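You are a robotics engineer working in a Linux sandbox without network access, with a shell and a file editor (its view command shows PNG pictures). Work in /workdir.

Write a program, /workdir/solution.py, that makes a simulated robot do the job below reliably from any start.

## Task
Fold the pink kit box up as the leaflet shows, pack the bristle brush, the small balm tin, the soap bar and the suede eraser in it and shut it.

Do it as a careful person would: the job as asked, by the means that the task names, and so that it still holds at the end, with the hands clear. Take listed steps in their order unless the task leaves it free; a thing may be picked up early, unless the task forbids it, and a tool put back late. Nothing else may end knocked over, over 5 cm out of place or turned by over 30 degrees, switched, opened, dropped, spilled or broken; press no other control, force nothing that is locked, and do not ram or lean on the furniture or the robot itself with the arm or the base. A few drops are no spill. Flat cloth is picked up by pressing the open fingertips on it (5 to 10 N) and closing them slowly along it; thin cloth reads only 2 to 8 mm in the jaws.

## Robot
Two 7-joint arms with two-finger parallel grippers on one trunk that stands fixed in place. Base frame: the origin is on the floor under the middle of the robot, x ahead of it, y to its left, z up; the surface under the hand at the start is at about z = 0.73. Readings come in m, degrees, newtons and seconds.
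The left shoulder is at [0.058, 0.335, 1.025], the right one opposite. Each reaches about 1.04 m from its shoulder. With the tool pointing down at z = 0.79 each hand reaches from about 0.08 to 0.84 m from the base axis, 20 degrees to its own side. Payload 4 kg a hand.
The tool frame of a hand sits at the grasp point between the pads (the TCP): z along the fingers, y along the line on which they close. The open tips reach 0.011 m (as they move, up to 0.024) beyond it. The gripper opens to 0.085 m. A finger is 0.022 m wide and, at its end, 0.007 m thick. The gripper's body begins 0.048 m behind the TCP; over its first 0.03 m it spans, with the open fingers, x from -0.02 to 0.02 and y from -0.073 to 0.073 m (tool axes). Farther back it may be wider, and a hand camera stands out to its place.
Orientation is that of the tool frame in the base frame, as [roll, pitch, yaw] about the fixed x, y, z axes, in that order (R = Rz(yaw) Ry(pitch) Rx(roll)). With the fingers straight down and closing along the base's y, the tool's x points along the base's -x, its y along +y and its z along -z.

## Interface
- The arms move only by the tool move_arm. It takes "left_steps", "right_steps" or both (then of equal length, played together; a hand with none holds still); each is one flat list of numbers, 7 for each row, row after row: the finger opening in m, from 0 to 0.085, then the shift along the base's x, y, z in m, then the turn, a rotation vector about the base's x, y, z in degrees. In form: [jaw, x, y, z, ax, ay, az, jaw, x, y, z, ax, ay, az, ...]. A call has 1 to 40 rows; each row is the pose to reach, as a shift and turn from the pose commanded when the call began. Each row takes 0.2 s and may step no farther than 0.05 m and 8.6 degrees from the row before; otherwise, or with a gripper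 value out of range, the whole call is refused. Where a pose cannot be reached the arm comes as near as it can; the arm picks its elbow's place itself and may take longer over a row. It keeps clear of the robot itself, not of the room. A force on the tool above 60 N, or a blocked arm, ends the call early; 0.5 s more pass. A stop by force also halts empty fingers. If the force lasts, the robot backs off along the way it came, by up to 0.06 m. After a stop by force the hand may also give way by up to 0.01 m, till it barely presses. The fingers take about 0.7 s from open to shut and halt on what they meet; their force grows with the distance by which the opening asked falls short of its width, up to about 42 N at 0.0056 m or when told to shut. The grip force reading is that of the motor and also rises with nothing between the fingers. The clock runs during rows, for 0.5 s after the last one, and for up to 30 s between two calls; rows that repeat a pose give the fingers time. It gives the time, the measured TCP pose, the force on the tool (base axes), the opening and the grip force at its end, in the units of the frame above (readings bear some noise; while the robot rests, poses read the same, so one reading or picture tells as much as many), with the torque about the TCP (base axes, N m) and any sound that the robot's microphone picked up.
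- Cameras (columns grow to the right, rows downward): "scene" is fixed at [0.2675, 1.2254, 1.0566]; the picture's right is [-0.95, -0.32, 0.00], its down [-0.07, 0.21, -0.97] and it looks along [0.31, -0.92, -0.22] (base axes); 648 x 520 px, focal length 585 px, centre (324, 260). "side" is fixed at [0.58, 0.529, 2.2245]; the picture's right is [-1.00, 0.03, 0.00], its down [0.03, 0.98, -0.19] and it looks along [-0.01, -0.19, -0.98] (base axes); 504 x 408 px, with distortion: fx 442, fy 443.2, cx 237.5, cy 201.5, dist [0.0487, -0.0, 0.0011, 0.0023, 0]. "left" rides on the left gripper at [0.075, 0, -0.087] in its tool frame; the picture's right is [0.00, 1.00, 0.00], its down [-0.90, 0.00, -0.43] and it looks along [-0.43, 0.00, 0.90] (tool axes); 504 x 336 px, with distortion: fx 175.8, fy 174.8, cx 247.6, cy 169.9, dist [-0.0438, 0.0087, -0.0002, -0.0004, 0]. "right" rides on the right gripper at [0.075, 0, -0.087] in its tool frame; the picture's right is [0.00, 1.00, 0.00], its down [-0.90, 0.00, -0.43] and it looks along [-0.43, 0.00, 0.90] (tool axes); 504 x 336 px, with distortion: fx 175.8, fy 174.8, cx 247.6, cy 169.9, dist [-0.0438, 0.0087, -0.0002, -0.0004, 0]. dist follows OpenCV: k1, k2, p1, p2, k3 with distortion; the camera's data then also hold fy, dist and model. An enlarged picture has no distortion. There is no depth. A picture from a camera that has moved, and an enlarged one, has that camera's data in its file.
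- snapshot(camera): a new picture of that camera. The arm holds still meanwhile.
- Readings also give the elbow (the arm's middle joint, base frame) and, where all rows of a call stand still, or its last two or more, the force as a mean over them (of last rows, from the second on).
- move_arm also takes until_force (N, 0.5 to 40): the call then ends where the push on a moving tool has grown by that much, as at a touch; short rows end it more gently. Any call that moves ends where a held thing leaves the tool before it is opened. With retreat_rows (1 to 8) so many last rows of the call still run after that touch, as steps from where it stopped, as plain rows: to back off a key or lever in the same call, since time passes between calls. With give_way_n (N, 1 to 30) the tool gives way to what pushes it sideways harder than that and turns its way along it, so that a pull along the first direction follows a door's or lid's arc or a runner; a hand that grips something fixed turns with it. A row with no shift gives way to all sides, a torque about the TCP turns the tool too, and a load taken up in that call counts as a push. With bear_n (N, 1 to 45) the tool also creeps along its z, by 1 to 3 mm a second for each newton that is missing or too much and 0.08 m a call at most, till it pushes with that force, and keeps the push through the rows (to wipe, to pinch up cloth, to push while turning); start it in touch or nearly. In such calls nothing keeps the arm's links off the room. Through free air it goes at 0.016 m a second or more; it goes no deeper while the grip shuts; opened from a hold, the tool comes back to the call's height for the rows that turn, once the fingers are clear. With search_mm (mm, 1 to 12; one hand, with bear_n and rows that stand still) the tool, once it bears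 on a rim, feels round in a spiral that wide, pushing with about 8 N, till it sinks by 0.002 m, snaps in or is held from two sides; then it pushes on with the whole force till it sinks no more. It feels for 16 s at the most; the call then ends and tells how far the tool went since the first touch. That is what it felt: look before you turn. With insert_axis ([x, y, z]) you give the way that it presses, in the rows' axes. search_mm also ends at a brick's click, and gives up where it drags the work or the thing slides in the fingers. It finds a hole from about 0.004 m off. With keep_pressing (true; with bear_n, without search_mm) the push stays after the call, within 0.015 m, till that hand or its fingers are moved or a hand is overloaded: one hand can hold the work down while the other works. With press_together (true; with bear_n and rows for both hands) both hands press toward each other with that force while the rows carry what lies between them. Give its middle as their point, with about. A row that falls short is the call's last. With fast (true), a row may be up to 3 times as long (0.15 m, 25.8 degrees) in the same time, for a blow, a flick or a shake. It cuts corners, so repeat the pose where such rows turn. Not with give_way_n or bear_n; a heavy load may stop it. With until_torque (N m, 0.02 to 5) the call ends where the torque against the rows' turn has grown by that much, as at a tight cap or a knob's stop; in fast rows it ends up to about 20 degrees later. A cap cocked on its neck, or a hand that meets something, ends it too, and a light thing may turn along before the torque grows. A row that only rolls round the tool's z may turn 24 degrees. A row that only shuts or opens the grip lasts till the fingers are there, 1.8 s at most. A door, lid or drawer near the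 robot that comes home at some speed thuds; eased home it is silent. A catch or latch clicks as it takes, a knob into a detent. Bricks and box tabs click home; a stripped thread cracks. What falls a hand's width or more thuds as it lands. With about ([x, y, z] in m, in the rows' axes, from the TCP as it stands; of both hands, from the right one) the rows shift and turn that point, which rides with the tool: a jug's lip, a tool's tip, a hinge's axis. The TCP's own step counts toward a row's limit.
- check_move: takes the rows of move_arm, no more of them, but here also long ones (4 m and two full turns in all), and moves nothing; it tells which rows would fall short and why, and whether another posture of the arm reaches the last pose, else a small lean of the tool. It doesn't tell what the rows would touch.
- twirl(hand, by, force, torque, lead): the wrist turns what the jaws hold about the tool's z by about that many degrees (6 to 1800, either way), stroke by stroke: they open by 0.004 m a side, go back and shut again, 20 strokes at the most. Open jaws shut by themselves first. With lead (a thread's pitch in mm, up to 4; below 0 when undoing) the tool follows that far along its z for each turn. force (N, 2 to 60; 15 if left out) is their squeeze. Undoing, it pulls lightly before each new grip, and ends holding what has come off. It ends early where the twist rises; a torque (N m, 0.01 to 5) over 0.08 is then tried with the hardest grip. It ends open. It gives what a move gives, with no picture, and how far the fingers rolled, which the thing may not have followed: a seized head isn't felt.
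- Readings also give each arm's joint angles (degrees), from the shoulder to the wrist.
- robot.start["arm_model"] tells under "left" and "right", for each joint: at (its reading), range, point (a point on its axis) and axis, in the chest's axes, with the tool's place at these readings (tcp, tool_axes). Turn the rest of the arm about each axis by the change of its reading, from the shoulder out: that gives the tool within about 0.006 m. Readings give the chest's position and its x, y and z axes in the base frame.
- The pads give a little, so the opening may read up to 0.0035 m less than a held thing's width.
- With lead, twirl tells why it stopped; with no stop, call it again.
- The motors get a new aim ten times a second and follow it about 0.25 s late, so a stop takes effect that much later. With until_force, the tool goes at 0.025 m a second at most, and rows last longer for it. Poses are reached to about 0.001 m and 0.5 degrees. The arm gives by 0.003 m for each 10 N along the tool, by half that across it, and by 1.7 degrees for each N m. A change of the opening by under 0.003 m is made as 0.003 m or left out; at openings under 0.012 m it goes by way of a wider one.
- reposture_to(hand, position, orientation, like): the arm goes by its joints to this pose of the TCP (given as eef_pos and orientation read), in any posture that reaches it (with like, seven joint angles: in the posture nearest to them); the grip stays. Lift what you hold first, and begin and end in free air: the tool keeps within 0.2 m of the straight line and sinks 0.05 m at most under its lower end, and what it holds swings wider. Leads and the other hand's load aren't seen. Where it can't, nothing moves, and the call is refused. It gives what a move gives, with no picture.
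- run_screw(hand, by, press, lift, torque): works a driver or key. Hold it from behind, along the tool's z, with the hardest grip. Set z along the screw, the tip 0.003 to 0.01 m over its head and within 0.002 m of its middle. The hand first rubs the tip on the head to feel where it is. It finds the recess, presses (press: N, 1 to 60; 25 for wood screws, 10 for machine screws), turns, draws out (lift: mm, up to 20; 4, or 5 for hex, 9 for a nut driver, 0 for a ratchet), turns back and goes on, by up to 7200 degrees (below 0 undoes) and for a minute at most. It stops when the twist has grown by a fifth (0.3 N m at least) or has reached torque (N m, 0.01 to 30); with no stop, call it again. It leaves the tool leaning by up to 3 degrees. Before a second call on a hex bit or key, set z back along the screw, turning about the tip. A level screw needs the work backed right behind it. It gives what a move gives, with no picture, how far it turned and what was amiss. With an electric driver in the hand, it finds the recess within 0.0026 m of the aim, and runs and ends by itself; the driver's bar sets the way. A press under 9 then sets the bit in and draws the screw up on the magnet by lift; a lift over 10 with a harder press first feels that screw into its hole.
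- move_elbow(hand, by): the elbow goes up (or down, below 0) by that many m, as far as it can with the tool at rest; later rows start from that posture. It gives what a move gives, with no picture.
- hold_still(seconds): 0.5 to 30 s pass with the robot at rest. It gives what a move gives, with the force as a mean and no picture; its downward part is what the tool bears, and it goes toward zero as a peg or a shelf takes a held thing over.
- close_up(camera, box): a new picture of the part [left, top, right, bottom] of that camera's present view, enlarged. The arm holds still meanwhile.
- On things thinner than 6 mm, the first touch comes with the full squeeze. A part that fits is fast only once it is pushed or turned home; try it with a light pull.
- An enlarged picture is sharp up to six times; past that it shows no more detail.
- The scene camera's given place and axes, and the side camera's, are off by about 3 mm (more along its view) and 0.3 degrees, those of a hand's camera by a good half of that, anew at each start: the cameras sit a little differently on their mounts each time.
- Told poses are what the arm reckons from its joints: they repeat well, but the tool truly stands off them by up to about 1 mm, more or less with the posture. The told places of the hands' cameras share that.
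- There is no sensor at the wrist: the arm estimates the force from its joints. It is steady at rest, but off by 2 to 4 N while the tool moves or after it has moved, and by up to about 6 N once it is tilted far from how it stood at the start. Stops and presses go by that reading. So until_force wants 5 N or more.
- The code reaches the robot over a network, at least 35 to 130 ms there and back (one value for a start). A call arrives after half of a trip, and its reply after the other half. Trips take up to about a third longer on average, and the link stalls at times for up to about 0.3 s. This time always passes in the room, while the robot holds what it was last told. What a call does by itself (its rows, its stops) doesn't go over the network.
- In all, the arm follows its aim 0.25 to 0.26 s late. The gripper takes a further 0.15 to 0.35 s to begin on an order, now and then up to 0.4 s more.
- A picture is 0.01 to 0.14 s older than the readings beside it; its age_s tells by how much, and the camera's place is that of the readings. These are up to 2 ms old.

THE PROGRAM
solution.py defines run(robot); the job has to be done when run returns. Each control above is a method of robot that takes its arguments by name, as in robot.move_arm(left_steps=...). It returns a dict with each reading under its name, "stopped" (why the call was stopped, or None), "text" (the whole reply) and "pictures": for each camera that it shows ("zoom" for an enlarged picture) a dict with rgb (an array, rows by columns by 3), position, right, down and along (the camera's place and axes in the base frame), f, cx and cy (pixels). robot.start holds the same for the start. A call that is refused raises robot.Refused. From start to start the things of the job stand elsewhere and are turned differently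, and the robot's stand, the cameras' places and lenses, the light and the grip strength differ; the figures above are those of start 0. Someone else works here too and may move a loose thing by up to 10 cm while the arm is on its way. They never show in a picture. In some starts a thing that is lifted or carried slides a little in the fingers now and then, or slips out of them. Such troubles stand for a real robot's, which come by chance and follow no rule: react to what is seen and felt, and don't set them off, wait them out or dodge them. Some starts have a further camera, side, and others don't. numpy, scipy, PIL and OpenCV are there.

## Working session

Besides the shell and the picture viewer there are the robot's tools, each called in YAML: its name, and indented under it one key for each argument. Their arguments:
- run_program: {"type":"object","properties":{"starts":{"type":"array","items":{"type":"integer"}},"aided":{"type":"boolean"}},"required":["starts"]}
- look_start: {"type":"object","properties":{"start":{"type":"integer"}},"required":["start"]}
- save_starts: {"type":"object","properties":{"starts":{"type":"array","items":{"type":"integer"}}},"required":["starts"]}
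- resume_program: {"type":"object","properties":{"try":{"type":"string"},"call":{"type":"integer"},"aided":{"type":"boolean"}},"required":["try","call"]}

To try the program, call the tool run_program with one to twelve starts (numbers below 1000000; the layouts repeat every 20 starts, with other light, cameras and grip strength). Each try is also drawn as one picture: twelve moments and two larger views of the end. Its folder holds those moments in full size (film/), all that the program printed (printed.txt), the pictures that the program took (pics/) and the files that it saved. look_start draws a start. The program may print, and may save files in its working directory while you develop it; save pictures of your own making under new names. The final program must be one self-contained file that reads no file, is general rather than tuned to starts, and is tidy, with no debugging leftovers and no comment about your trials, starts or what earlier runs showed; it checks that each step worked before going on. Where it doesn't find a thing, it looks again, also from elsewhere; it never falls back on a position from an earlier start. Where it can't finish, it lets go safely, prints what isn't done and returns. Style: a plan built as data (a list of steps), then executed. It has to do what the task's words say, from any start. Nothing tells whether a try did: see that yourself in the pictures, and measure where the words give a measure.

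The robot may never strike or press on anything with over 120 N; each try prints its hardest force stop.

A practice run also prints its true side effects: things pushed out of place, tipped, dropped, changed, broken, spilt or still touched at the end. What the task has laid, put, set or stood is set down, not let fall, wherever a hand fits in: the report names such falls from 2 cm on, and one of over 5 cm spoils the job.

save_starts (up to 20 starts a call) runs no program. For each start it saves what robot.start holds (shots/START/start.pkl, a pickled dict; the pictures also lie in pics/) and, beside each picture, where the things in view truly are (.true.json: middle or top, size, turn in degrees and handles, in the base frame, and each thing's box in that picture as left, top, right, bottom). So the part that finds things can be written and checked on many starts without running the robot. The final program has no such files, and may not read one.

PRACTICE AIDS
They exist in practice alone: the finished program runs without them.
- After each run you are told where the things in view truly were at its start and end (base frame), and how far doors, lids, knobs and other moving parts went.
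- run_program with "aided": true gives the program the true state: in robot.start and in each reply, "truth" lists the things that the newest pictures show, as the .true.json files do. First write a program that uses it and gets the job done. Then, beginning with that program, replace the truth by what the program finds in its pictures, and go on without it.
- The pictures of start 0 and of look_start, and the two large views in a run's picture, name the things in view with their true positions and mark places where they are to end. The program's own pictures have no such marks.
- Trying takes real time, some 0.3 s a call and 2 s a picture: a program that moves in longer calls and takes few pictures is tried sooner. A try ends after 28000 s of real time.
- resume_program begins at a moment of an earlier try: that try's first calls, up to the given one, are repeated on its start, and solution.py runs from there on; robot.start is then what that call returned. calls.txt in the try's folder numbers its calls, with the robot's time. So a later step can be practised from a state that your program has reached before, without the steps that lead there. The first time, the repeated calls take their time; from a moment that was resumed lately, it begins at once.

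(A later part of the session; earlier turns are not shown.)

run_program:
  starts: [126,127,129,130,131,132,134,136,137,139]
  aided: true

```text
start 126: the program ran to its end; ended at 802 s after 455 calls; force stops 0; side effects: ck eraser was dropped, not set down; bristle brush was let fall 3 cm into its place; suede eraser was let fall 6 cm into its place; picture: runs/074_start126/film.png
truly, at the start (base frame, m): pink kit box middle [0.485, 0.055, 0.731], turned -90.0 degrees; bristle brush middle [0.555, -0.26, 0.749], turned -90.0 degrees; pink kit box inside top [0.487, 0.055, 0.733], turned -90.0 degrees; small balm tin middle [0.48, -0.195, 0.748], turned -90.0 degrees; soap bar middle [0.475, -0.288, 0.748], turned -86.0 degrees; suede eraser middle [0.402, -0.23, 0.747], turned -95.0 degrees; pink kit box front wall middle [0.384, 0.055, 0.731], turned to -0.0 degrees (shut 90.0, open 0.0); pink kit box wall top middle [0.356, 0.055, 0.731], turned to -0.0 degrees (shut 90.0, open 0.0); pink kit box left side middle [0.485, 0.171, 0.731], turned to 0.0 degrees (shut 90.0, open 0.0); pink kit box right side middle [0.485, -0.061, 0.731], turned to 0.0 degrees (shut 90.0, open 0.0); pink kit box inner wall middle [0.329, 0.055, 0.731], turned to 0.0 degrees (shut 90.0, open 0.0); pink kit box back wall middle [0.587, 0.055, 0.731], turned to -0.0 degrees (shut 90.0, open 0.0); pink kit box left front ear middle [0.383, 0.171, 0.731], turned to -0.0 degrees (shut 90.0, open 0.0); pink kit box right front ear middle [0.383, -0.061, 0.731], turned to -0.0 degrees (shut 90.0, open 0.0); pink kit box left back ear middle [0.586, 0.171, 0.731], turned to 0.0 degrees (shut 90.0, open 0.0); pink kit box right back ear middle [0.586, -0.061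, 0.731], turned to 0.0 degrees (shut 90.0, open 0.0)
truly, at the end (base frame, m): pink kit box middle [0.418, 0.055, 0.731], turned -81.0 degrees; bristle brush middle [0.503, -0.129, 0.749], turned -34.0 degrees; pink kit box inside top [0.42, 0.055, 0.733], turned -81.0 degrees; small balm tin middle [0.389, 0.088, 0.742], turned -79.0 degrees; soap bar middle [0.403, 0.013, 0.742], turned -82.0 degrees; suede eraser middle [0.446, -0.004, 0.741], turned -83.0 degrees; pink kit box left lid wing middle [0.572, 0.179, 0.813], turned to 45.7 degrees (shut 90.0, open 0.0); pink kit box right lid wing middle [0.602, -0.019, 0.813], turned to 46.1 degrees (shut 90.0, open 0.0); pink kit box left back ear middle [0.479, 0.129, 0.756], turned to 93.3 degrees (shut 90.0, open 0.0); pink kit box right back ear middle [0.498, 0.002, 0.756], turned to 93.4 degrees (shut 90.0, open 0.0); pink kit box right side middle [0.432, -0.036, 0.756], turned to 88.9 degrees (shut 90.0, open 0.0); pink kit box left side middle [0.404, 0.146, 0.756], turned to 88.9 degrees (shut 90.0, open 0.0); pink kit box lid flap middle [0.639, 0.088, 0.857], turned to 90.3 degrees (shut 90.0, open 0.0); pink kit box lid middle [0.592, 0.081, 0.8], turned to 0.1 degrees (shut 90.0, open 0.0); pink kit box wall top middle [0.345, 0.044, 0.781], turned to 85.4 degrees (shut 90.0, open 0.0); pink kit box right front ear middle [0.355, -0.018, 0.757], turned to 89.6 degrees (shut 90.0, open 0.0)
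truly, parts that move: pink kit box front wall turns from 90 (shut) to 0 (open) degrees: -0 at the start, -0.1 to 90.7 on the way, 89.4 at the end; pink kit box wall top turns from 90 (shut) to 0 (open) degrees: -0 at the start, -0 to 89.4 on the way, 85.4 at the end; pink kit box left side turns from 90 (shut) to 0 (open) degrees: 0 at the start, 0 to 136.1 on the way, 88.9 at the end; pink kit box right side turns from 90 (shut) to 0 (open) degrees: 0 at the start, 0 to 136.8 on the way, 88.9 at the end; pink kit box inner wall turns from 90 (shut) to 0 (open) degrees: 0 at the start, 0 to 136.2 on the way, 93.8 at the end; pink kit box back wall turns from 90 (shut) to 0 (open) degrees: -0 at the start, -1.5 to 90.6 on the way, 34.4 at the end; pink kit box left front ear turns from 90 (shut) to 0 (open) degrees: -0 at the start, -2.7 to 172 on the way, 89.6 at the end; pink kit box right front ear turns from 90 (shut) to 0 (open) degrees: -0 at the start, -3.9 to 171.3 on the way, 89.6 at the end
packing the bristle brush: injected drop
packing the bristle brush: the bristle brush is nowhere to be seen
packing the small balm tin: injected drop
packing the suede eraser: injected drop
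packing the suede eraser: a finger met something at the suede eraser
pack the brush, the tin, the soap and the eraser: the bristle brush is not in its place, the suede eraser is not in its place
packing the bristle brush: the bristle brush is nowhere to be seen
packing the bristle brush: the bristle brush is nowhere to be seen
packing the suede eraser: a finger met something at the suede eraser
packing the suede eraser: a finger met something at the suede eraser
pack the brush, the tin, the soap and the eraser: the bristle brush is not in its place, the suede eraser is not in its place
packing the bristle brush: the bristle brush is nowhere to be seen
packing the bristle brush: the bristle brush is nowhere to be seen
packing the suede eraser: a finger met something at the suede eraser
packing the suede eraser: a finger met something at the suede eraser
pack the brush, the tin, the soap and the eraser: the bristle brush is not in its place, the suede eraser is not in its place
packing the bristle brush: the bristle brush is nowhere to be seen
packing the bristle brush: the bristle brush is nowhere to be seen
packing the suede eraser: a finger met something at the suede eraser
packing the suede eraser: a finger met something at the suede eraser
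pack the brush, the tin, the soap and the eraser: the bristle brush is not in its place, the suede eraser is not in its place
Stopped: the bristle brush is not in its place, the suede eraser is not in its place. Not done: pack the brush, the tin, the soap and the eraser; lower the lid with its wings inside; shut the lid with its flap tucked in; press the front wall home.

start 127: the program ran to its end; ended at 670 s after 351 calls; force stops 0; side effects: none; picture: runs/074_start127/film.png
truly, at the start (base frame, m): pink kit box middle [0.567, 0.167, 0.731], turned -91.0 degrees; bristle brush middle [0.605, -0.16, 0.749], turned -90.0 degrees; pink kit box inside top [0.569, 0.167, 0.733], turned -91.0 degrees; small balm tin middle [0.53, -0.095, 0.748], turned -90.0 degrees; soap bar middle [0.525, -0.188, 0.748], turned -86.0 degrees; suede eraser middle [0.452, -0.13, 0.747], turned -95.0 degrees; goods board middle [0.53, -0.14, 0.734], turned -90.0 degrees; pink kit box wall top middle [0.438, 0.169, 0.731], turned to -0.0 degrees (shut 90.0, open 0.0); pink kit box inner wall middle [0.411, 0.169, 0.731], turned to 0.0 degrees (shut 90.0, open 0.0); pink kit box front wall middle [0.466, 0.168, 0.731], turned to -0.0 degrees (shut 90.0, open 0.0); pink kit box right front ear middle [0.463, 0.052, 0.731], turned to -0.0 degrees (shut 90.0, open 0.0); pink kit box left front ear middle [0.467, 0.285, 0.731], turned to -0.0 degrees (shut 90.0, open 0.0); pink kit box right side middle [0.566, 0.051, 0.731], turned to 0.0 degrees (shut 90.0, open 0.0); pink kit box left side middle [0.569, 0.283, 0.731], turned to 0.0 degrees (shut 90.0, open 0.0); pink kit box back wall middle [0.669, 0.166, 0.731], turned to -0.0 degrees (shut 90.0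, open 0.0); pink kit box right back ear middle [0.667, 0.05, 0.731], turned to 0.0 degrees (shut 90.0, open 0.0)
truly, at the end (base frame, m): pink kit box middle [0.443, 0.173, 0.731], turned -91.0 degrees; bristle brush middle [0.474, 0.207, 0.743], turned -92.0 degrees; pink kit box inside top [0.444, 0.173, 0.733], turned -91.0 degrees; small balm tin middle [0.423, 0.213, 0.742], turned -91.0 degrees; soap bar middle [0.423, 0.14, 0.742], turned -90.0 degrees; suede eraser middle [0.477, 0.131, 0.741], turned -90.0 degrees; pink kit box right lid wing middle [0.444, 0.085, 0.758], turned to 87.8 degrees (shut 90.0, open 0.0); pink kit box left lid wing middle [0.446, 0.26, 0.758], turned to 87.8 degrees (shut 90.0, open 0.0); pink kit box left back ear middle [0.515, 0.236, 0.756], turned to 93.0 degrees (shut 90.0, open 0.0); pink kit box right back ear middle [0.514, 0.108, 0.756], turned to 91.2 degrees (shut 90.0, open 0.0); pink kit box right side middle [0.441, 0.081, 0.756], turned to 89.5 degrees (shut 90.0, open 0.0); pink kit box left side middle [0.444, 0.264, 0.756], turned to 89.6 degrees (shut 90.0, open 0.0); pink kit box lid middle [0.447, 0.173, 0.777], turned to 92.2 degrees (shut 90.0, open 0.0); pink kit box back wall middle [0.519, 0.172, 0.756], turned to 90.4 degrees (shut 90.0, open 0.0); pink kit box wall top middle [0.369, 0.174, 0.781], turned to 86.0 degrees (shut 90.0, open 0.0); pink kit box left front ear middle [0.37, 0.236, 0.756], turned to 89.6 degrees (shut 90.0, open 0.0)
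truly, parts that move: pink kit box wall top turns from 90 (shut) to 0 (open) degrees: -0 at the start, -0 to 87.3 on the way, 86 at the end; pink kit box inner wall turns from 90 (shut) to 0 (open) degrees: 0 at the start, 0 to 137.1 on the way, 93.2 at the end; pink kit box front wall turns from 90 (shut) to 0 (open) degrees: -0 at the start, -0.1 to 90.7 on the way, 89.4 at the end; pink kit box right front ear turns from 90 (shut) to 0 (open) degrees: -0 at the start, -4 to 172 on the way, 89.6 at the end; pink kit box left front ear turns from 90 (shut) to 0 (open) degrees: -0 at the start, -3.7 to 171.9 on the way, 89.6 at the end; pink kit box right side turns from 90 (shut) to 0 (open) degrees: 0 at the start, 0 to 136.8 on the way, 89.5 at the end; pink kit box left side turns from 90 (shut) to 0 (open) degrees: 0 at the start, 0 to 136.7 on the way, 89.6 at the end; pink kit box back wall turns from 90 (shut) to 0 (open) degrees: -0 at the start, -1.5 to 90.7 on the way, 90.4 at the end
crease the lid's flap: the flap stands at 1 degrees
packing the bristle brush: injected drop
packing the soap bar: injected drop
packing the suede eraser: injected drop
The box is folded, packed and shut.

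start 129: the program ran to its end; ended at 708 s after 385 calls; force stops 0; side effects: suede eraser was let fall 3 cm into its place; picture: runs/074_start129/film.png
truly, at the start (base frame, m): pink kit box middle [0.562, 0.262, 0.731], turned -92.0 degrees; bristle brush middle [0.605, -0.06, 0.749], turned -90.0 degrees; pink kit box inside top [0.563, 0.262, 0.733], turned -92.0 degrees; small balm tin middle [0.53, 0.005, 0.748], turned -90.0 degrees; soap bar middle [0.525, -0.088, 0.748], turned -86.0 degrees; suede eraser middle [0.452, -0.03, 0.747], turned -95.0 degrees; pink kit box back wall middle [0.663, 0.259, 0.731], turned to -0.0 degrees (shut 90.0, open 0.0); pink kit box front wall middle [0.46, 0.266, 0.731], turned to -0.0 degrees (shut 90.0, open 0.0); pink kit box left side middle [0.565, 0.378, 0.731], turned to 0.0 degrees (shut 90.0, open 0.0); pink kit box right side middle [0.558, 0.146, 0.731], turned to 0.0 degrees (shut 90.0, open 0.0); pink kit box wall top middle [0.432, 0.267, 0.731], turned to -0.0 degrees (shut 90.0, open 0.0); pink kit box left back ear middle [0.666, 0.375, 0.731], turned to 0.0 degrees (shut 90.0, open 0.0); pink kit box left front ear middle [0.463, 0.382, 0.731], turned to -0.0 degrees (shut 90.0, open 0.0); pink kit box right back ear middle [0.658, 0.143, 0.731], turned to 0.0 degrees (shut 90.0, open 0.0); pink kit box inner wall middle [0.405, 0.267, 0.731], turned to 0.0 degrees (shut 90.0, open 0.0); pink kit box right front ear middle [0.455, 0.15, 0.731], turned to -0.0 degrees (shut 90.0, open 0.0)
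truly, at the end (base frame, m): pink kit box middle [0.435, 0.272, 0.731], turned -92.0 degrees; bristle brush middle [0.466, 0.304, 0.743], turned -92.0 degrees; pink kit box inside top [0.436, 0.272, 0.733], turned -92.0 degrees; small balm tin middle [0.415, 0.31, 0.742], turned -92.0 degrees; soap bar middle [0.413, 0.231, 0.742], turned -92.0 degrees; suede eraser middle [0.469, 0.161, 0.757], turned -92.0 degrees; pink kit box left lid wing middle [0.61, 0.365, 0.812], turned to 47.3 degrees (shut 90.0, open 0.0); pink kit box right lid wing middle [0.603, 0.165, 0.811], turned to 45.6 degrees (shut 90.0, open 0.0); pink kit box left back ear middle [0.509, 0.334, 0.757], turned to 93.5 degrees (shut 90.0, open 0.0); pink kit box right back ear middle [0.503, 0.205, 0.757], turned to 93.8 degrees (shut 90.0, open 0.0); pink kit box left side middle [0.438, 0.364, 0.756], turned to 88.6 degrees (shut 90.0, open 0.0); pink kit box right side middle [0.431, 0.18, 0.756], turned to 88.6 degrees (shut 90.0, open 0.0); pink kit box lid flap middle [0.66, 0.263, 0.855], turned to 89.2 degrees (shut 90.0, open 0.0); pink kit box lid middle [0.612, 0.265, 0.798], turned to -0.1 degrees (shut 90.0, open 0.0); pink kit box wall top middle [0.361, 0.275, 0.781], turned to 79.0 degrees (shut 90.0, open 0.0); pink kit box back wall middle [0.532, 0.268, 0.745], turned to 33.7 degrees (shut 90.0, open 0.0)
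truly, parts that move: pink kit box back wall turns from 90 (shut) to 0 (open) degrees: -0 at the start, -1.8 to 90.6 on the way, 33.7 at the end; pink kit box front wall turns from 90 (shut) to 0 (open) degrees: -0 at the start, -0.1 to 90.7 on the way, 89.5 at the end; pink kit box left side turns from 90 (shut) to 0 (open) degrees: 0 at the start, 0 to 136.1 on the way, 88.6 at the end; pink kit box right side turns from 90 (shut) to 0 (open) degrees: 0 at the start, 0 to 137.2 on the way, 88.6 at the end; pink kit box wall top turns from 90 (shut) to 0 (open) degrees: -0 at the start, -0 to 86.5 on the way, 79 at the end; pink kit box left back ear turns from 90 (shut) to 0 (open) degrees: 0 at the start, -2.7 to 172 on the way, 93.5 at the end; pink kit box left front ear turns from 90 (shut) to 0 (open) degrees: -0 at the start, -2.7 to 172 on the way, 89.9 at the end; pink kit box right back ear turns from 90 (shut) to 0 (open) degrees: 0 at the start, -4.7 to 172 on the way, 93.8 at the end
packing the suede eraser: injected drop
packing the suede eraser: the suede eraser is no longer where it was seen
pack the brush, the tin, the soap and the eraser: the suede eraser is not in its place
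packing the suede eraser: the suede eraser is nowhere to be seen
packing the suede eraser: the suede eraser is nowhere to be seen
pack the brush, the tin, the soap and the eraser: the suede eraser is not in its place
packing the suede eraser: the suede eraser is nowhere to be seen
packing the suede eraser: the suede eraser is nowhere to be seen
pack the brush, the tin, the soap and the eraser: the suede eraser is not in its place
packing the suede eraser: the suede eraser is nowhere to be seen
packing the suede eraser: the suede eraser is nowhere to be seen
pack the brush, the tin, the soap and the eraser: the suede eraser is not in its place
Stopped: the suede eraser is not in its place. Not done: pack the brush, the tin, the soap and the eraser; lower the lid with its wings inside; shut the lid with its flap tucked in; press the front wall home.

start 130: the program ran to its end; ended at 729 s after 403 calls; force stops 0; side effects: small balm tin was let fall 5 cm into its place; picture: runs/074_start130/film.png
truly, at the start (base frame, m): pink kit box middle [0.466, 0.163, 0.731], turned -91.0 degrees; bristle brush middle [0.505, -0.16, 0.749], turned -90.0 degrees; pink kit box inside top [0.467, 0.163, 0.733], turned -91.0 degrees; small balm tin middle [0.43, -0.095, 0.748], turned -90.0 degrees; soap bar middle [0.425, -0.188, 0.748], turned -86.0 degrees; suede eraser middle [0.352, -0.13, 0.747], turned -95.0 degrees; pink kit box back wall middle [0.567, 0.161, 0.731], turned to -0.0 degrees (shut 90.0, open 0.0); pink kit box right back ear middle [0.563, 0.045, 0.731], turned to 0.0 degrees (shut 90.0, open 0.0); pink kit box right side middle [0.463, 0.047, 0.731], turned to 0.0 degrees (shut 90.0, open 0.0); pink kit box lid middle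 [0.663, 0.158, 0.731], turned to 0.0 degrees (shut 90.0, open 0.0); goods board middle [0.43, -0.14, 0.734], turned -90.0 degrees; pink kit box right lid wing middle [0.663, 0.053, 0.731], turned to 0.0 degrees (shut 90.0, open 0.0); pink kit box left back ear middle [0.569, 0.277, 0.731], turned to 0.0 degrees (shut 90.0, open 0.0); pink kit box front wall middle [0.364, 0.166, 0.731], turned to -0.0 degrees (shut 90.0, open 0.0); pink kit box left side middle [0.469, 0.28, 0.731], turned to 0.0 degrees (shut 90.0, open 0.0); pink kit box right front ear middle [0.36, 0.05, 0.731], turned to -0.0 degrees (shut 90.0, open 0.0)
truly, at the end (base frame, m): pink kit box middle [0.442, 0.267, 0.731], turned -89.0 degrees; bristle brush middle [0.472, 0.305, 0.743], turned -89.0 degrees; pink kit box inside top [0.444, 0.267, 0.733], turned -89.0 degrees; small balm tin middle [0.42, 0.201, 0.742], turned -89.0 degrees; soap bar middle [0.421, 0.219, 0.76], turned -89.0 degrees; suede eraser middle [0.474, 0.224, 0.741], turned -89.0 degrees; pink kit box left lid wing middle [0.613, 0.368, 0.812], turned to 45.0 degrees (shut 90.0, open 0.0); pink kit box right lid wing middle [0.614, 0.168, 0.812], turned to 46.0 degrees (shut 90.0, open 0.0); pink kit box left back ear middle [0.513, 0.332, 0.757], turned to 93.6 degrees (shut 90.0, open 0.0); pink kit box right back ear middle [0.515, 0.203, 0.756], turned to 92.2 degrees (shut 90.0, open 0.0); pink kit box left side middle [0.441, 0.359, 0.756], turned to 88.9 degrees (shut 90.0, open 0.0); pink kit box right side middle [0.443, 0.175, 0.756], turned to 89.3 degrees (shut 90.0, open 0.0); pink kit box lid flap middle [0.665, 0.269, 0.856], turned to 91.5 degrees (shut 90.0, open 0.0); pink kit box lid middle [0.619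, 0.268, 0.799], turned to 0.5 degrees (shut 90.0, open 0.0); pink kit box wall top middle [0.369, 0.266, 0.781], turned to 84.3 degrees (shut 90.0, open 0.0); pink kit box back wall middle [0.539, 0.268, 0.745], turned to 33.9 degrees (shut 90.0, open 0.0)
truly, parts that move: pink kit box back wall turns from 90 (shut) to 0 (open) degrees: -0 at the start, -1.1 to 90.6 on the way, 33.9 at the end; pink kit box right back ear turns from 90 (shut) to 0 (open) degrees: 0 at the start, -5.2 to 172 on the way, 92.2 at the end; pink kit box right side turns from 90 (shut) to 0 (open) degrees: 0 at the start, 0 to 137.5 on the way, 89.3 at the end; pink kit box lid turns from 90 (shut) to 0 (open) degrees: 0 at the start, -0.6 to 15.1 on the way, 0.5 at the end; pink kit box right lid wing turns from 90 (shut) to 0 (open) degrees: 0 at the start, 0 to 93.6 on the way, 46 at the end; pink kit box left back ear turns from 90 (shut) to 0 (open) degrees: 0 at the start, -2 to 172 on the way, 93.6 at the end; pink kit box front wall turns from 90 (shut) to 0 (open) degrees: -0 at the start, -0.1 to 90.7 on the way, 89.4 at the end; pink kit box left side turns from 90 (shut) to 0 (open) degrees: 0 at the start, 0 to 135.6 on the way, 88.9 at the end
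packing the bristle brush: injected drop
packing the small balm tin: injected drop
pack the brush, the tin, the soap and the eraser: the small balm tin is not in its place, the soap bar is not in its place, the suede eraser is not in its place
packing the small balm tin: the small balm tin is no longer where it was seen
packing the small balm tin: the small balm tin is no longer where it was seen
pack the brush, the tin, the soap and the eraser: the small balm tin is not in its place, the soap bar is not in its place
packing the small balm tin: the small balm tin is nowhere to be seen
packing the small balm tin: the small balm tin is no longer where it was seen
pack the brush, the tin, the soap and the eraser: the small balm tin is not in its place
packing the small balm tin: the small balm tin is nowhere to be seen
packing the small balm tin: the small balm tin is nowhere to be seen
pack the brush, the tin, the soap and the eraser: the small balm tin is not in its place
Stopped: the small balm tin is not in its place. Not done: pack the brush, the tin, the soap and the eraser; lower the lid with its wings inside; shut the lid with its flap tucked in; press the front wall home.

start 131: the program ran to its end; ended at 988 s after 585 calls; force stops 0; side effects: ck eraser was dropped, not set down; soap bar was let fall 2 cm into its place; suede eraser was let fall 5 cm into its place; picture: runs/074_start131/film.png
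truly, at the start (base frame, m): pink kit box middle [0.435, 0.155, 0.731], turned -90.0 degrees; bristle brush middle [0.505, -0.16, 0.749], turned -90.0 degrees; pink kit box inside top [0.437, 0.155, 0.733], turned -90.0 degrees; small balm tin middle [0.43, -0.095, 0.748], turned -90.0 degrees; soap bar middle [0.425, -0.188, 0.748], turned -86.0 degrees; suede eraser middle [0.352, -0.13, 0.747], turned -95.0 degrees; goods board middle [0.43, -0.14, 0.734], turned -90.0 degrees; pink kit box back wall middle [0.537, 0.155, 0.731], turned to -0.0 degrees (shut 90.0, open 0.0); pink kit box left back ear middle [0.536, 0.271, 0.731], turned to 0.0 degrees (shut 90.0, open 0.0); pink kit box lid middle [0.633, 0.155, 0.731], turned to 0.0 degrees (shut 90.0, open 0.0); pink kit box right back ear middle [0.536, 0.039, 0.731], turned to 0.0 degrees (shut 90.0, open 0.0); pink kit box left side middle [0.435, 0.271, 0.731], turned to 0.0 degrees (shut 90.0, open 0.0); pink kit box right side middle [0.435, 0.039, 0.731], turned to 0.0 degrees (shut 90.0, open 0.0); pink kit box left lid wing middle [0.636, 0.261, 0.731], turned to 0.0 degrees (shut 90.0, open 0.0); pink kit box right lid wing middle [0.636, 0.049, 0.731], turned to 0.0 degrees (shut 90.0, open 0.0); pink kit box front wall middle [0.334, 0.155, 0.731], turned to -0.0 degrees (shut 90.0, open 0.0)
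truly, at the end (base frame, m): pink kit box middle [0.441, 0.144, 0.731], turned -88.0 degrees; bristle brush middle [0.476, 0.086, 0.766], turned -88.0 degrees; pink kit box inside top [0.443, 0.144, 0.733], turned -88.0 degrees; small balm tin middle [0.428, -0.017, 0.739], turned 93.0 degrees; soap bar middle [0.427, -0.009, 0.757], turned -89.0 degrees; suede eraser middle [0.473, 0.168, 0.741], turned -88.0 degrees; pink kit box left lid wing middle [0.608, 0.251, 0.812], turned to 45.5 degrees (shut 90.0, open 0.0); pink kit box right lid wing middle [0.616, 0.052, 0.812], turned to 46.5 degrees (shut 90.0, open 0.0); pink kit box right back ear middle [0.515, 0.083, 0.756], turned to 95.0 degrees (shut 90.0, open 0.0); pink kit box left back ear middle [0.51, 0.212, 0.756], turned to 92.9 degrees (shut 90.0, open 0.0); pink kit box right side middle [0.445, 0.052, 0.756], turned to 88.9 degrees (shut 90.0, open 0.0); pink kit box left side middle [0.438, 0.236, 0.756], turned to 89.0 degrees (shut 90.0, open 0.0); pink kit box lid flap middle [0.664, 0.153, 0.856], turned to 91.4 degrees (shut 90.0, open 0.0); pink kit box lid middle [0.617, 0.152, 0.799], turned to 0.6 degrees (shut 90.0, open 0.0); pink kit box wall top middle [0.368, 0.141, 0.781], turned to 85.7 degrees (shut 90.0, open 0.0); pink kit box back wall middle [0.538, 0.148, 0.745], turned to 33.9 degrees (shut 90.0, open 0.0)
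truly, parts that move: pink kit box back wall turns from 90 (shut) to 0 (open) degrees: -0 at the start, -1.3 to 90.6 on the way, 33.9 at the end; pink kit box left back ear turns from 90 (shut) to 0 (open) degrees: 0 at the start, -5.3 to 172 on the way, 92.9 at the end; pink kit box lid turns from 90 (shut) to 0 (open) degrees: 0 at the start, -0.6 to 15.2 on the way, 0.6 at the end; pink kit box right back ear turns from 90 (shut) to 0 (open) degrees: 0 at the start, -3.8 to 172 on the way, 95 at the end; pink kit box left side turns from 90 (shut) to 0 (open) degrees: 0 at the start, 0 to 137.6 on the way, 89 at the end; pink kit box right side turns from 90 (shut) to 0 (open) degrees: 0 at the start, 0 to 136.8 on the way, 88.9 at the end; pink kit box left lid wing turns from 90 (shut) to 0 (open) degrees: 0 at the start, 0 to 93.1 on the way, 45.5 at the end; pink kit box right lid wing turns from 90 (shut) to 0 (open) degrees: 0 at the start, 0 to 95.5 on the way, 46.5 at the end
re to be seen
packing the small balm tin: injected drop
packing the small balm tin: the small balm tin is nowhere to be seen
packing the soap bar: injected drop
packing the soap bar: the soap bar is not in the fingers
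packing the suede eraser: injected drop
pack the brush, the tin, the soap and the eraser: the bristle brush is not in its place, the small balm tin is not in its place, the soap bar is not in its place
packing the bristle brush: the bristle brush is nowhere to be seen
packing the bristle brush: the bristle brush is nowhere to be seen
packing the small balm tin: the small balm tin is nowhere to be seen
packing the small balm tin: the small balm tin is nowhere to be seen
packing the soap bar: the soap bar is not in the fingers
packing the soap bar: the soap bar is not in the fingers
pack the brush, the tin, the soap and the eraser: the bristle brush is not in its place, the small balm tin is not in its place, the soap bar is not in its place, the suede eraser is not in its place
packing the bristle brush: the bristle brush is nowhere to be seen
packing the bristle brush: the bristle brush is nowhere to be seen
packing the small balm tin: the small balm tin is nowhere to be seen
packing the small balm tin: the small balm tin is nowhere to be seen
packing the soap bar: the soap bar is not in the fingers
packing the soap bar: the soap bar is not in the fingers
pack the brush, the tin, the soap and the eraser: the bristle brush is not in its place, the small balm tin is not in its place, the soap bar is not in its place, the suede eraser is not in its place
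packing the bristle brush: the bristle brush is nowhere to be seen
packing the bristle brush: the bristle brush is nowhere to be seen
packing the small balm tin: the small balm tin is nowhere to be seen
packing the small balm tin: the small balm tin is nowhere to be seen
packing the soap bar: the soap bar is not in the fingers
packing the soap bar: the soap bar is not in the fingers
pack the brush, the tin, the soap and the eraser: the bristle brush is not in its place, the small balm tin is not in its place, the soap bar is not in its place, the suede eraser is not in its place
Stopped: the bristle brush is not in its place, the small balm tin is not in its place, the soap bar is not in its place, the suede eraser is not in its place. Not done: pack the brush, the tin, the soap and the eraser; lower the lid with its wings inside; shut the lid with its flap tucked in; press the front wall home.

start 132: the program ran to its end; ended at 14 s after 6 calls; force stops 0; side effects: none; picture: runs/074_start132/film.png
truly, at the start (base frame, m): pink kit box middle [0.498, 0.112, 0.731], turned -93.0 degrees; bristle brush middle [0.555, -0.21, 0.749], turned -90.0 degrees; pink kit box inside top [0.499, 0.112, 0.733], turned -93.0 degrees; small balm tin middle [0.48, -0.145, 0.748], turned -90.0 degrees; soap bar middle [0.475, -0.238, 0.748], turned -86.0 degrees; suede eraser middle [0.402, -0.18, 0.747], turned -95.0 degrees; pink kit box back wall middle [0.599, 0.106, 0.731], turned to -0.0 degrees (shut 90.0, open 0.0); pink kit box left side middle [0.504, 0.228, 0.731], turned to 0.0 degrees (shut 90.0, open 0.0); pink kit box left back ear middle [0.605, 0.222, 0.731], turned to 0.0 degrees (shut 90.0, open 0.0); pink kit box front wall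 middle [0.397, 0.117, 0.731], turned to -0.0 degrees (shut 90.0, open 0.0); pink kit box right side middle [0.492, -0.004, 0.731], turned to 0.0 degrees (shut 90.0, open 0.0); pink kit box left front ear middle [0.402, 0.233, 0.731], turned to -0.0 degrees (shut 90.0, open 0.0); pink kit box wall top middle [0.369, 0.119, 0.731], turned to -0.0 degrees (shut 90.0, open 0.0); pink kit box right back ear middle [0.592, -0.009, 0.731], turned to 0.0 degrees (shut 90.0, open 0.0); pink kit box lid middle [0.695, 0.101, 0.731], turned to 0.0 degrees (shut 90.0, open 0.0); pink kit box inner wall middle [0.341, 0.12, 0.731], turned to 0.0 degrees (shut 90.0, open 0.0)
truly, at the end (base frame, m): pink kit box middle [0.498, 0.112, 0.731], turned -93.0 degrees; bristle brush middle [0.555, -0.21, 0.749], turned -90.0 degrees; pink kit box inside top [0.499, 0.112, 0.733], turned -93.0 degrees; small balm tin middle [0.48, -0.145, 0.748], turned -90.0 degrees; soap bar middle [0.475, -0.238, 0.748], turned -86.0 degrees; suede eraser middle [0.402, -0.18, 0.747], turned -95.0 degrees; pink kit box left side middle [0.504, 0.228, 0.731], turned to 0.0 degrees (shut 90.0, open 0.0); pink kit box right side middle [0.492, -0.004, 0.731], turned to 0.0 degrees (shut 90.0, open 0.0); pink kit box right front ear middle [0.389, 0.001, 0.731], turned to -0.0 degrees (shut 90.0, open 0.0); pink kit box left back ear middle [0.605, 0.222, 0.731], turned to 0.0 degrees (shut 90.0, open 0.0); pink kit box left front ear middle [0.402, 0.233, 0.731], turned to -0.0 degrees (shut 90.0, open 0.0); pink kit box right back ear middle [0.592, -0.009, 0.731], turned to 0.0 degrees (shut 90.0, open 0.0); pink kit box front wall middle [0.397, 0.117, 0.731], turned to -0.0 degrees (shut 90.0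, open 0.0); pink kit box back wall middle [0.599, 0.106, 0.731], turned to -0.0 degrees (shut 90.0, open 0.0); pink kit box wall top middle [0.369, 0.119, 0.731], turned to -0.0 degrees (shut 90.0, open 0.0); pink kit box inner wall middle [0.341, 0.12, 0.731], turned to 0.0 degrees (shut 90.0, open 0.0)
truly, parts that move: pink kit box back wall turns from 90 (shut) to 0 (open) degrees: -0 at the start, -0 to -0 on the way, -0 at the end; pink kit box left side turns from 90 (shut) to 0 (open) degrees: 0 at the start, 0 to 0 on the way, 0 at the end; pink kit box left back ear turns from 90 (shut) to 0 (open) degrees: 0 at the start, 0 to 0 on the way, 0 at the end; pink kit box front wall turns from 90 (shut) to 0 (open) degrees: -0 at the start, -0 to -0 on the way, -0 at the end; pink kit box right side turns from 90 (shut) to 0 (open) degrees: 0 at the start, 0 to 0 on the way, 0 at the end; pink kit box left front ear turns from 90 (shut) to 0 (open) degrees: -0 at the start, -0 to -0 on the way, -0 at the end; pink kit box wall top turns from 90 (shut) to 0 (open) degrees: -0 at the start, -0 to -0 on the way, -0 at the end; pink kit box right back ear turns from 90 (shut) to 0 (open) degrees: 0 at the start, 0 to 0 on the way, 0 at the end
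Stopped: out of reach. Not done: raise the right side; raise the left side; fold the right ears in; fold the left ears in; lift the front wall; roll the front wall over the ears and lock it; draw the tray within reach; crease the lid's right wing; crease the lid's left wing; crease the lid's flap; raise the back wall; pack the brush, the tin, the soap and the eraser; lower the lid with its wings inside; shut the lid with its flap tucked in; press the front wall home.

start 134: the program ran to its end; ended at 754 s after 424 calls; force stops 0; side effects: none; picture: runs/074_start134/film.png
truly, at the start (base frame, m): pink kit box middle [0.458, 0.115, 0.731], turned -85.0 degrees; bristle brush middle [0.505, -0.21, 0.749], turned -90.0 degrees; pink kit box inside top [0.459, 0.116, 0.733], turned -85.0 degrees; small balm tin middle [0.43, -0.145, 0.748], turned -90.0 degrees; soap bar middle [0.425, -0.238, 0.748], turned -86.0 degrees; suede eraser middle [0.352, -0.18, 0.747], turned -95.0 degrees; pink kit box back wall middle [0.559, 0.124, 0.731], turned to -0.0 degrees (shut 90.0, open 0.0); pink kit box left back ear middle [0.548, 0.239, 0.731], turned to 0.0 degrees (shut 90.0, open 0.0); pink kit box left side middle [0.448, 0.231, 0.731], turned to 0.0 degrees (shut 90.0, open 0.0); pink kit box lid middle [0.654, 0.132, 0.731], turned to 0.0 degrees (shut 90.0, open 0.0); pink kit box right back ear middle [0.568, 0.008, 0.731], turned to 0.0 degrees (shut 90.0, open 0.0); pink kit box right side middle [0.467, 0.0, 0.731], turned to 0.0 degrees (shut 90.0, open 0.0); pink kit box left lid wing middle [0.649, 0.237, 0.731], turned to 0.0 degrees (shut 90.0, open 0.0); pink kit box front wall middle [0.357, 0.107, 0.731], turned to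 -0.0 degrees (shut 90.0, open 0.0); pink kit box right lid wing middle [0.666, 0.027, 0.731], turned to 0.0 degrees (shut 90.0, open 0.0); pink kit box left front ear middle [0.346, 0.223, 0.731], turned to -0.0 degrees (shut 90.0, open 0.0)
truly, at the end (base frame, m): pink kit box middle [0.402, 0.316, 0.731], turned -70.0 degrees; bristle brush middle [0.445, 0.289, 0.743], turned -70.0 degrees; pink kit box inside top [0.403, 0.317, 0.733], turned -70.0 degrees; small balm tin middle [0.37, 0.337, 0.742], turned -68.0 degrees; soap bar middle [0.398, 0.266, 0.742], turned -69.0 degrees; suede eraser middle [0.448, 0.282, 0.762], turned -70.0 degrees; pink kit box left lid wing middle [0.53, 0.471, 0.809], turned to 45.4 degrees (shut 90.0, open 0.0); pink kit box right lid wing middle [0.599, 0.283, 0.809], turned to 46.3 degrees (shut 90.0, open 0.0); pink kit box left back ear middle [0.445, 0.402, 0.757], turned to 95.2 degrees (shut 90.0, open 0.0); pink kit box right back ear middle [0.493, 0.282, 0.756], turned to 90.4 degrees (shut 90.0, open 0.0); pink kit box right side middle [0.434, 0.23, 0.756], turned to 89.2 degrees (shut 90.0, open 0.0); pink kit box left side middle [0.37, 0.402, 0.756], turned to 88.8 degrees (shut 90.0, open 0.0); pink kit box lid flap middle [0.615, 0.396, 0.852], turned to 91.5 degrees (shut 90.0, open 0.0); pink kit box lid middle [0.569, 0.379, 0.796], turned to -0.0 degrees (shut 90.0, open 0.0); pink kit box wall top middle [0.333, 0.291, 0.781], turned to 83.5 degrees (shut 90.0, open 0.0); pink kit box right front ear middle [0.355, 0.232, 0.756], turned to 89.6 degrees (shut 90.0, open 0.0)
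truly, parts that move: pink kit box back wall turns from 90 (shut) to 0 (open) degrees: -0 at the start, -0.9 to 90.7 on the way, 32.6 at the end; pink kit box left back ear turns from 90 (shut) to 0 (open) degrees: 0 at the start, -5.3 to 172 on the way, 95.2 at the end; pink kit box left side turns from 90 (shut) to 0 (open) degrees: 0 at the start, 0 to 137.5 on the way, 88.8 at the end; pink kit box lid turns from 90 (shut) to 0 (open) degrees: 0 at the start, -0.5 to 15 on the way, -0 at the end; pink kit box right back ear turns from 90 (shut) to 0 (open) degrees: 0 at the start, -3.8 to 172 on the way, 90.4 at the end; pink kit box right side turns from 90 (shut) to 0 (open) degrees: 0 at the start, 0 to 136.7 on the way, 89.2 at the end; pink kit box left lid wing turns from 90 (shut) to 0 (open) degrees: 0 at the start, 0 to 92.7 on the way, 45.4 at the end; pink kit box front wall turns from 90 (shut) to 0 (open) degrees: -0 at the start, -0.1 to 90.7 on the way, 89.4 at the end
packing the bristle brush: injected drop
packing the bristle brush: the bristle brush is nowhere to be seen
pack the brush, the tin, the soap and the eraser: the bristle brush is not in its place, the suede eraser is not in its place
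packing the bristle brush: the bristle brush is nowhere to be seen
packing the bristle brush: the bristle brush is nowhere to be seen
pack the brush, the tin, the soap and the eraser: the bristle brush is not in its place, the suede eraser is not in its place
packing the bristle brush: the bristle brush is nowhere to be seen
packing the bristle brush: the bristle brush is nowhere to be seen
packing the suede eraser: a finger met something at the suede eraser
packing the suede eraser: a finger met something at the suede eraser
pack the brush, the tin, the soap and the eraser: the bristle brush is not in its place, the suede eraser is not in its place
packing the bristle brush: the bristle brush is nowhere to be seen
packing the bristle brush: the bristle brush is nowhere to be seen
pack the brush, the tin, the soap and the eraser: the bristle brush is not in its place
Stopped: the bristle brush is not in its place. Not done: pack the brush, the tin, the soap and the eraser; lower the lid with its wings inside; shut the lid with its flap tucked in; press the front wall home.

start 136: the program ran to its end; ended at 610 s after 315 calls; force stops 0; side effects: none; picture: runs/074_start136/film.png
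truly, at the start (base frame, m): pink kit box middle [0.435, 0.155, 0.731], turned -90.0 degrees; bristle brush middle [0.505, -0.16, 0.749], turned -90.0 degrees; pink kit box inside top [0.437, 0.155, 0.733], turned -90.0 degrees; small balm tin middle [0.43, -0.095, 0.748], turned -90.0 degrees; soap bar middle [0.425, -0.188, 0.748], turned -86.0 degrees; suede eraser middle [0.352, -0.13, 0.747], turned -95.0 degrees; pink kit box right side middle [0.435, 0.039, 0.731], turned to 0.0 degrees (shut 90.0, open 0.0); goods board middle [0.43, -0.14, 0.734], turned -90.0 degrees; pink kit box back wall middle [0.537, 0.155, 0.731], turned to -0.0 degrees (shut 90.0, open 0.0); pink kit box front wall middle [0.334, 0.155, 0.731], turned to -0.0 degrees (shut 90.0, open 0.0); pink kit box right back ear middle [0.536, 0.039, 0.731], turned to 0.0 degrees (shut 90.0, open 0.0); pink kit box right front ear middle [0.333, 0.039, 0.731], turned to -0.0 degrees (shut 90.0, open 0.0); pink kit box wall top middle [0.306, 0.155, 0.731], turned to -0.0 degrees (shut 90.0, open 0.0); pink kit box left side middle [0.435, 0.271, 0.731], turned to 0.0 degrees (shut 90.0, open 0.0); pink kit box inner wall middle [0.279, 0.155, 0.731], turned to 0.0 degrees (shut 90.0, open 0.0); pink kit box left back ear middle [0.536, 0.271, 0.731], turned to 0.0 degrees (shut 90.0, open 0.0)
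truly, at the end (base frame, m): pink kit box middle [0.437, 0.152, 0.731], turned -88.0 degrees; bristle brush middle [0.468, 0.186, 0.743], turned -89.0 degrees; pink kit box inside top [0.439, 0.152, 0.733], turned -88.0 degrees; small balm tin middle [0.414, 0.187, 0.742], turned -88.0 degrees; soap bar middle [0.418, 0.119, 0.742], turned 92.0 degrees; suede eraser middle [0.473, 0.107, 0.741], turned -88.0 degrees; pink kit box left lid wing middle [0.437, 0.24, 0.758], turned to 87.8 degrees (shut 90.0, open 0.0); pink kit box left back ear middle [0.509, 0.218, 0.756], turned to 89.7 degrees (shut 90.0, open 0.0); pink kit box right lid wing middle [0.443, 0.064, 0.758], turned to 87.8 degrees (shut 90.0, open 0.0); pink kit box right back ear middle [0.513, 0.09, 0.756], turned to 89.7 degrees (shut 90.0, open 0.0); pink kit box left side middle [0.435, 0.244, 0.756], turned to 89.5 degrees (shut 90.0, open 0.0); pink kit box lid middle [0.442, 0.152, 0.777], turned to 92.4 degrees (shut 90.0, open 0.0); pink kit box right side middle [0.44, 0.06, 0.756], turned to 89.5 degrees (shut 90.0, open 0.0); pink kit box back wall middle [0.514, 0.154, 0.756], turned to 90.2 degrees (shut 90.0, open 0.0); pink kit box wall top middle [0.364, 0.15, 0.781], turned to 86.6 degrees (shut 90.0, open 0.0); pink kit box left front ear middle [0.362, 0.212, 0.756], turned to 89.6 degrees (shut 90.0, open 0.0)
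truly, parts that move: pink kit box right side turns from 90 (shut) to 0 (open) degrees: 0 at the start, 0 to 136.6 on the way, 89.5 at the end; pink kit box back wall turns from 90 (shut) to 0 (open) degrees: -0 at the start, -1 to 90.7 on the way, 90.2 at the end; pink kit box front wall turns from 90 (shut) to 0 (open) degrees: -0 at the start, -0.1 to 90.7 on the way, 89.4 at the end; pink kit box right back ear turns from 90 (shut) to 0 (open) degrees: 0 at the start, -3.6 to 172 on the way, 89.7 at the end; pink kit box right front ear turns from 90 (shut) to 0 (open) degrees: -0 at the start, -3.7 to 171.6 on the way, 89.6 at the end; pink kit box wall top turns from 90 (shut) to 0 (open) degrees: -0 at the start, -0 to 88 on the way, 86.6 at the end; pink kit box left side turns from 90 (shut) to 0 (open) degrees: 0 at the start, 0 to 136.7 on the way, 89.5 at the end; pink kit box inner wall turns from 90 (shut) to 0 (open) degrees: 0 at the start, 0 to 136.6 on the way, 92.6 at the end
packing the bristle brush: injected drop
packing the soap bar: injected drop
The box is folded, packed and shut.

start 137: the program ran to its end; ended at 643 s after 361 calls; force stops 0; side effects: none; picture: runs/074_start137/film.png
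truly, at the start (base frame, m): pink kit box middle [0.435, 0.155, 0.731], turned -90.0 degrees; bristle brush middle [0.505, -0.16, 0.749], turned -90.0 degrees; pink kit box inside top [0.437, 0.155, 0.733], turned -90.0 degrees; small balm tin middle [0.43, -0.095, 0.748], turned -90.0 degrees; soap bar middle [0.425, -0.188, 0.748], turned -86.0 degrees; suede eraser middle [0.352, -0.13, 0.747], turned -95.0 degrees; pink kit box back wall middle [0.537, 0.155, 0.731], turned to -0.0 degrees (shut 90.0, open 0.0); pink kit box left back ear middle [0.536, 0.271, 0.731], turned to 0.0 degrees (shut 90.0, open 0.0); pink kit box lid middle [0.633, 0.155, 0.731], turned to 0.0 degrees (shut 90.0, open 0.0); pink kit box right back ear middle [0.536, 0.039, 0.731], turned to 0.0 degrees (shut 90.0, open 0.0); goods board middle [0.43, -0.14, 0.734], turned -90.0 degrees; pink kit box left side middle [0.435, 0.271, 0.731], turned to 0.0 degrees (shut 90.0, open 0.0); pink kit box right side middle [0.435, 0.039, 0.731], turned to 0.0 degrees (shut 90.0, open 0.0); pink kit box left lid wing middle [0.636, 0.261, 0.731], turned to 0.0 degrees (shut 90.0, open 0.0); pink kit box right lid wing middle [0.636, 0.049, 0.731], turned to 0.0 degrees (shut 90.0, open 0.0); pink kit box front wall middle [0.334, 0.155, 0.731], turned to -0.0 degrees (shut 90.0, open 0.0)
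truly, at the end (base frame, m): pink kit box middle [0.437, 0.149, 0.731], turned -89.0 degrees; bristle brush middle [0.469, 0.182, 0.743], turned -89.0 degrees; pink kit box inside top [0.439, 0.149, 0.733], turned -89.0 degrees; small balm tin middle [0.411, 0.185, 0.742], turned -81.0 degrees; soap bar middle [0.418, 0.114, 0.742], turned -88.0 degrees; suede eraser middle [0.474, 0.097, 0.741], turned -88.0 degrees; pink kit box left back ear middle [0.508, 0.215, 0.756], turned to 92.0 degrees (shut 90.0, open 0.0); pink kit box left lid wing middle [0.438, 0.237, 0.758], turned to 87.8 degrees (shut 90.0, open 0.0); pink kit box right lid wing middle [0.442, 0.061, 0.758], turned to 87.8 degrees (shut 90.0, open 0.0); pink kit box right back ear middle [0.512, 0.086, 0.756], turned to 90.1 degrees (shut 90.0, open 0.0); pink kit box left side middle [0.435, 0.241, 0.756], turned to 89.6 degrees (shut 90.0, open 0.0); pink kit box lid middle [0.442, 0.149, 0.777], turned to 92.4 degrees (shut 90.0, open 0.0); pink kit box right side middle [0.439, 0.057, 0.756], turned to 89.5 degrees (shut 90.0, open 0.0); pink kit box back wall middle [0.514, 0.151, 0.756], turned to 90.2 degrees (shut 90.0, open 0.0); pink kit box wall top middle [0.363, 0.147, 0.781], turned to 86.0 degrees (shut 90.0, open 0.0); pink kit box left front ear middle [0.362, 0.209, 0.756], turned to 89.6 degrees (shut 90.0, open 0.0)
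truly, parts that move: pink kit box back wall turns from 90 (shut) to 0 (open) degrees: -0 at the start, -1.8 to 90.6 on the way, 90.2 at the end; pink kit box left back ear turns from 90 (shut) to 0 (open) degrees: 0 at the start, -4 to 172 on the way, 92 at the end; pink kit box lid turns from 90 (shut) to 0 (open) degrees: 0 at the start, -0.5 to 92.5 on the way, 92.4 at the end; pink kit box right back ear turns from 90 (shut) to 0 (open) degrees: 0 at the start, -4.8 to 172 on the way, 90.1 at the end; pink kit box left side turns from 90 (shut) to 0 (open) degrees: 0 at the start, 0 to 136.8 on the way, 89.6 at the end; pink kit box right side turns from 90 (shut) to 0 (open) degrees: 0 at the start, 0 to 137.3 on the way, 89.5 at the end; pink kit box left lid wing turns from 90 (shut) to 0 (open) degrees: 0 at the start, 0 to 93.6 on the way, 87.8 at the end; pink kit box right lid wing turns from 90 (shut) to 0 (open) degrees: 0 at the start, 0 to 94.5 on the way, 87.8 at the end
packing the bristle brush: injected drop
packing the bristle brush: a finger met something at the bristle brush
packing the small balm tin: injected drop
packing the soap bar: injected drop
packing the suede eraser: injected drop
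pack the brush, the tin, the soap and the eraser: the bristle brush is not in its place
The box is folded, packed and shut.

start 139: the program ran to its end; ended at 663 s after 348 calls; force stops 0; side effects: none; picture: runs/074_start139/film.png
truly, at the start (base frame, m): pink kit box middle [0.435, 0.155, 0.731], turned -90.0 degrees; bristle brush middle [0.505, -0.16, 0.749], turned -90.0 degrees; pink kit box inside top [0.437, 0.155, 0.733], turned -90.0 degrees; small balm tin middle [0.43, -0.095, 0.748], turned -90.0 degrees; soap bar middle [0.425, -0.188, 0.748], turned -86.0 degrees; suede eraser middle [0.352, -0.13, 0.747], turned -95.0 degrees; goods board middle [0.43, -0.14, 0.734], turned -90.0 degrees; pink kit box right side middle [0.435, 0.039, 0.731], turned to 0.0 degrees (shut 90.0, open 0.0); pink kit box back wall middle [0.537, 0.155, 0.731], turned to -0.0 degrees (shut 90.0, open 0.0); pink kit box front wall middle [0.334, 0.155, 0.731], turned to -0.0 degrees (shut 90.0, open 0.0); pink kit box right back ear middle [0.536, 0.039, 0.731], turned to 0.0 degrees (shut 90.0, open 0.0); pink kit box wall top middle [0.306, 0.155, 0.731], turned to -0.0 degrees (shut 90.0, open 0.0); pink kit box right front ear middle [0.333, 0.039, 0.731], turned to -0.0 degrees (shut 90.0, open 0.0); pink kit box left side middle [0.435, 0.271, 0.731], turned to 0.0 degrees (shut 90.0, open 0.0); pink kit box inner wall middle [0.279, 0.155, 0.731], turned to 0.0 degrees (shut 90.0, open 0.0); pink kit box left back ear middle [0.536, 0.271, 0.731], turned to 0.0 degrees (shut 90.0, open 0.0)
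truly, at the end (base frame, m): pink kit box middle [0.417, 0.171, 0.731], turned -91.0 degrees; bristle brush middle [0.453, 0.204, 0.743], turned -90.0 degrees; pink kit box inside top [0.419, 0.171, 0.733], turned -91.0 degrees; small balm tin middle [0.397, 0.2, 0.742], turned -89.0 degrees; soap bar middle [0.401, 0.127, 0.742], turned -89.0 degrees; suede eraser middle [0.456, 0.128, 0.741], turned -88.0 degrees; pink kit box right lid wing middle [0.419, 0.084, 0.758], turned to 87.8 degrees (shut 90.0, open 0.0); pink kit box right back ear middle [0.489, 0.107, 0.756], turned to 91.6 degrees (shut 90.0, open 0.0); pink kit box left lid wing middle [0.421, 0.259, 0.758], turned to 87.8 degrees (shut 90.0, open 0.0); pink kit box left back ear middle [0.49, 0.235, 0.756], turned to 91.5 degrees (shut 90.0, open 0.0); pink kit box right side middle [0.416, 0.08, 0.756], turned to 89.5 degrees (shut 90.0, open 0.0); pink kit box left side middle [0.418, 0.263, 0.756], turned to 89.5 degrees (shut 90.0, open 0.0); pink kit box lid middle [0.422, 0.171, 0.777], turned to 92.3 degrees (shut 90.0, open 0.0); pink kit box back wall middle [0.494, 0.171, 0.756], turned to 90.3 degrees (shut 90.0, open 0.0); pink kit box wall top middle [0.344, 0.172, 0.781], turned to 88.0 degrees (shut 90.0, open 0.0); pink kit box right front ear middle [0.343, 0.11, 0.756], turned to 89.6 degrees (shut 90.0, open 0.0)
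truly, parts that move: pink kit box right side turns from 90 (shut) to 0 (open) degrees: 0 at the start, 0 to 137.4 on the way, 89.5 at the end; pink kit box back wall turns from 90 (shut) to 0 (open) degrees: -0 at the start, -1.4 to 90.6 on the way, 90.3 at the end; pink kit box front wall turns from 90 (shut) to 0 (open) degrees: -0 at the start, -0.1 to 90.7 on the way, 89.4 at the end; pink kit box right back ear turns from 90 (shut) to 0 (open) degrees: 0 at the start, -5.1 to 172 on the way, 91.6 at the end; pink kit box wall top turns from 90 (shut) to 0 (open) degrees: -0 at the start, -0.1 to 89.7 on the way, 88 at the end; pink kit box right front ear turns from 90 (shut) to 0 (open) degrees: -0 at the start, -5.1 to 171.9 on the way, 89.6 at the end; pink kit box left side turns from 90 (shut) to 0 (open) degrees: 0 at the start, 0 to 137 on the way, 89.5 at the end; pink kit box inner wall turns from 90 (shut) to 0 (open) degrees: 0 at the start, 0 to 137.2 on the way, 91.2 at the end
packing the bristle brush: injected drop
packing the soap bar: injected drop
packing the suede eraser: injected drop
lower the lid with its wings inside: stopped in row 1 (right hand): the held thing left the tool; the commanded pose is now the measured one
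lower the lid with its wings inside: the back wall stands at 39 degrees, the lid stands at 20 degrees, the left wing stands at 51 degrees, the right wing stands at 50 degrees
The box is folded, packed and shut.
```

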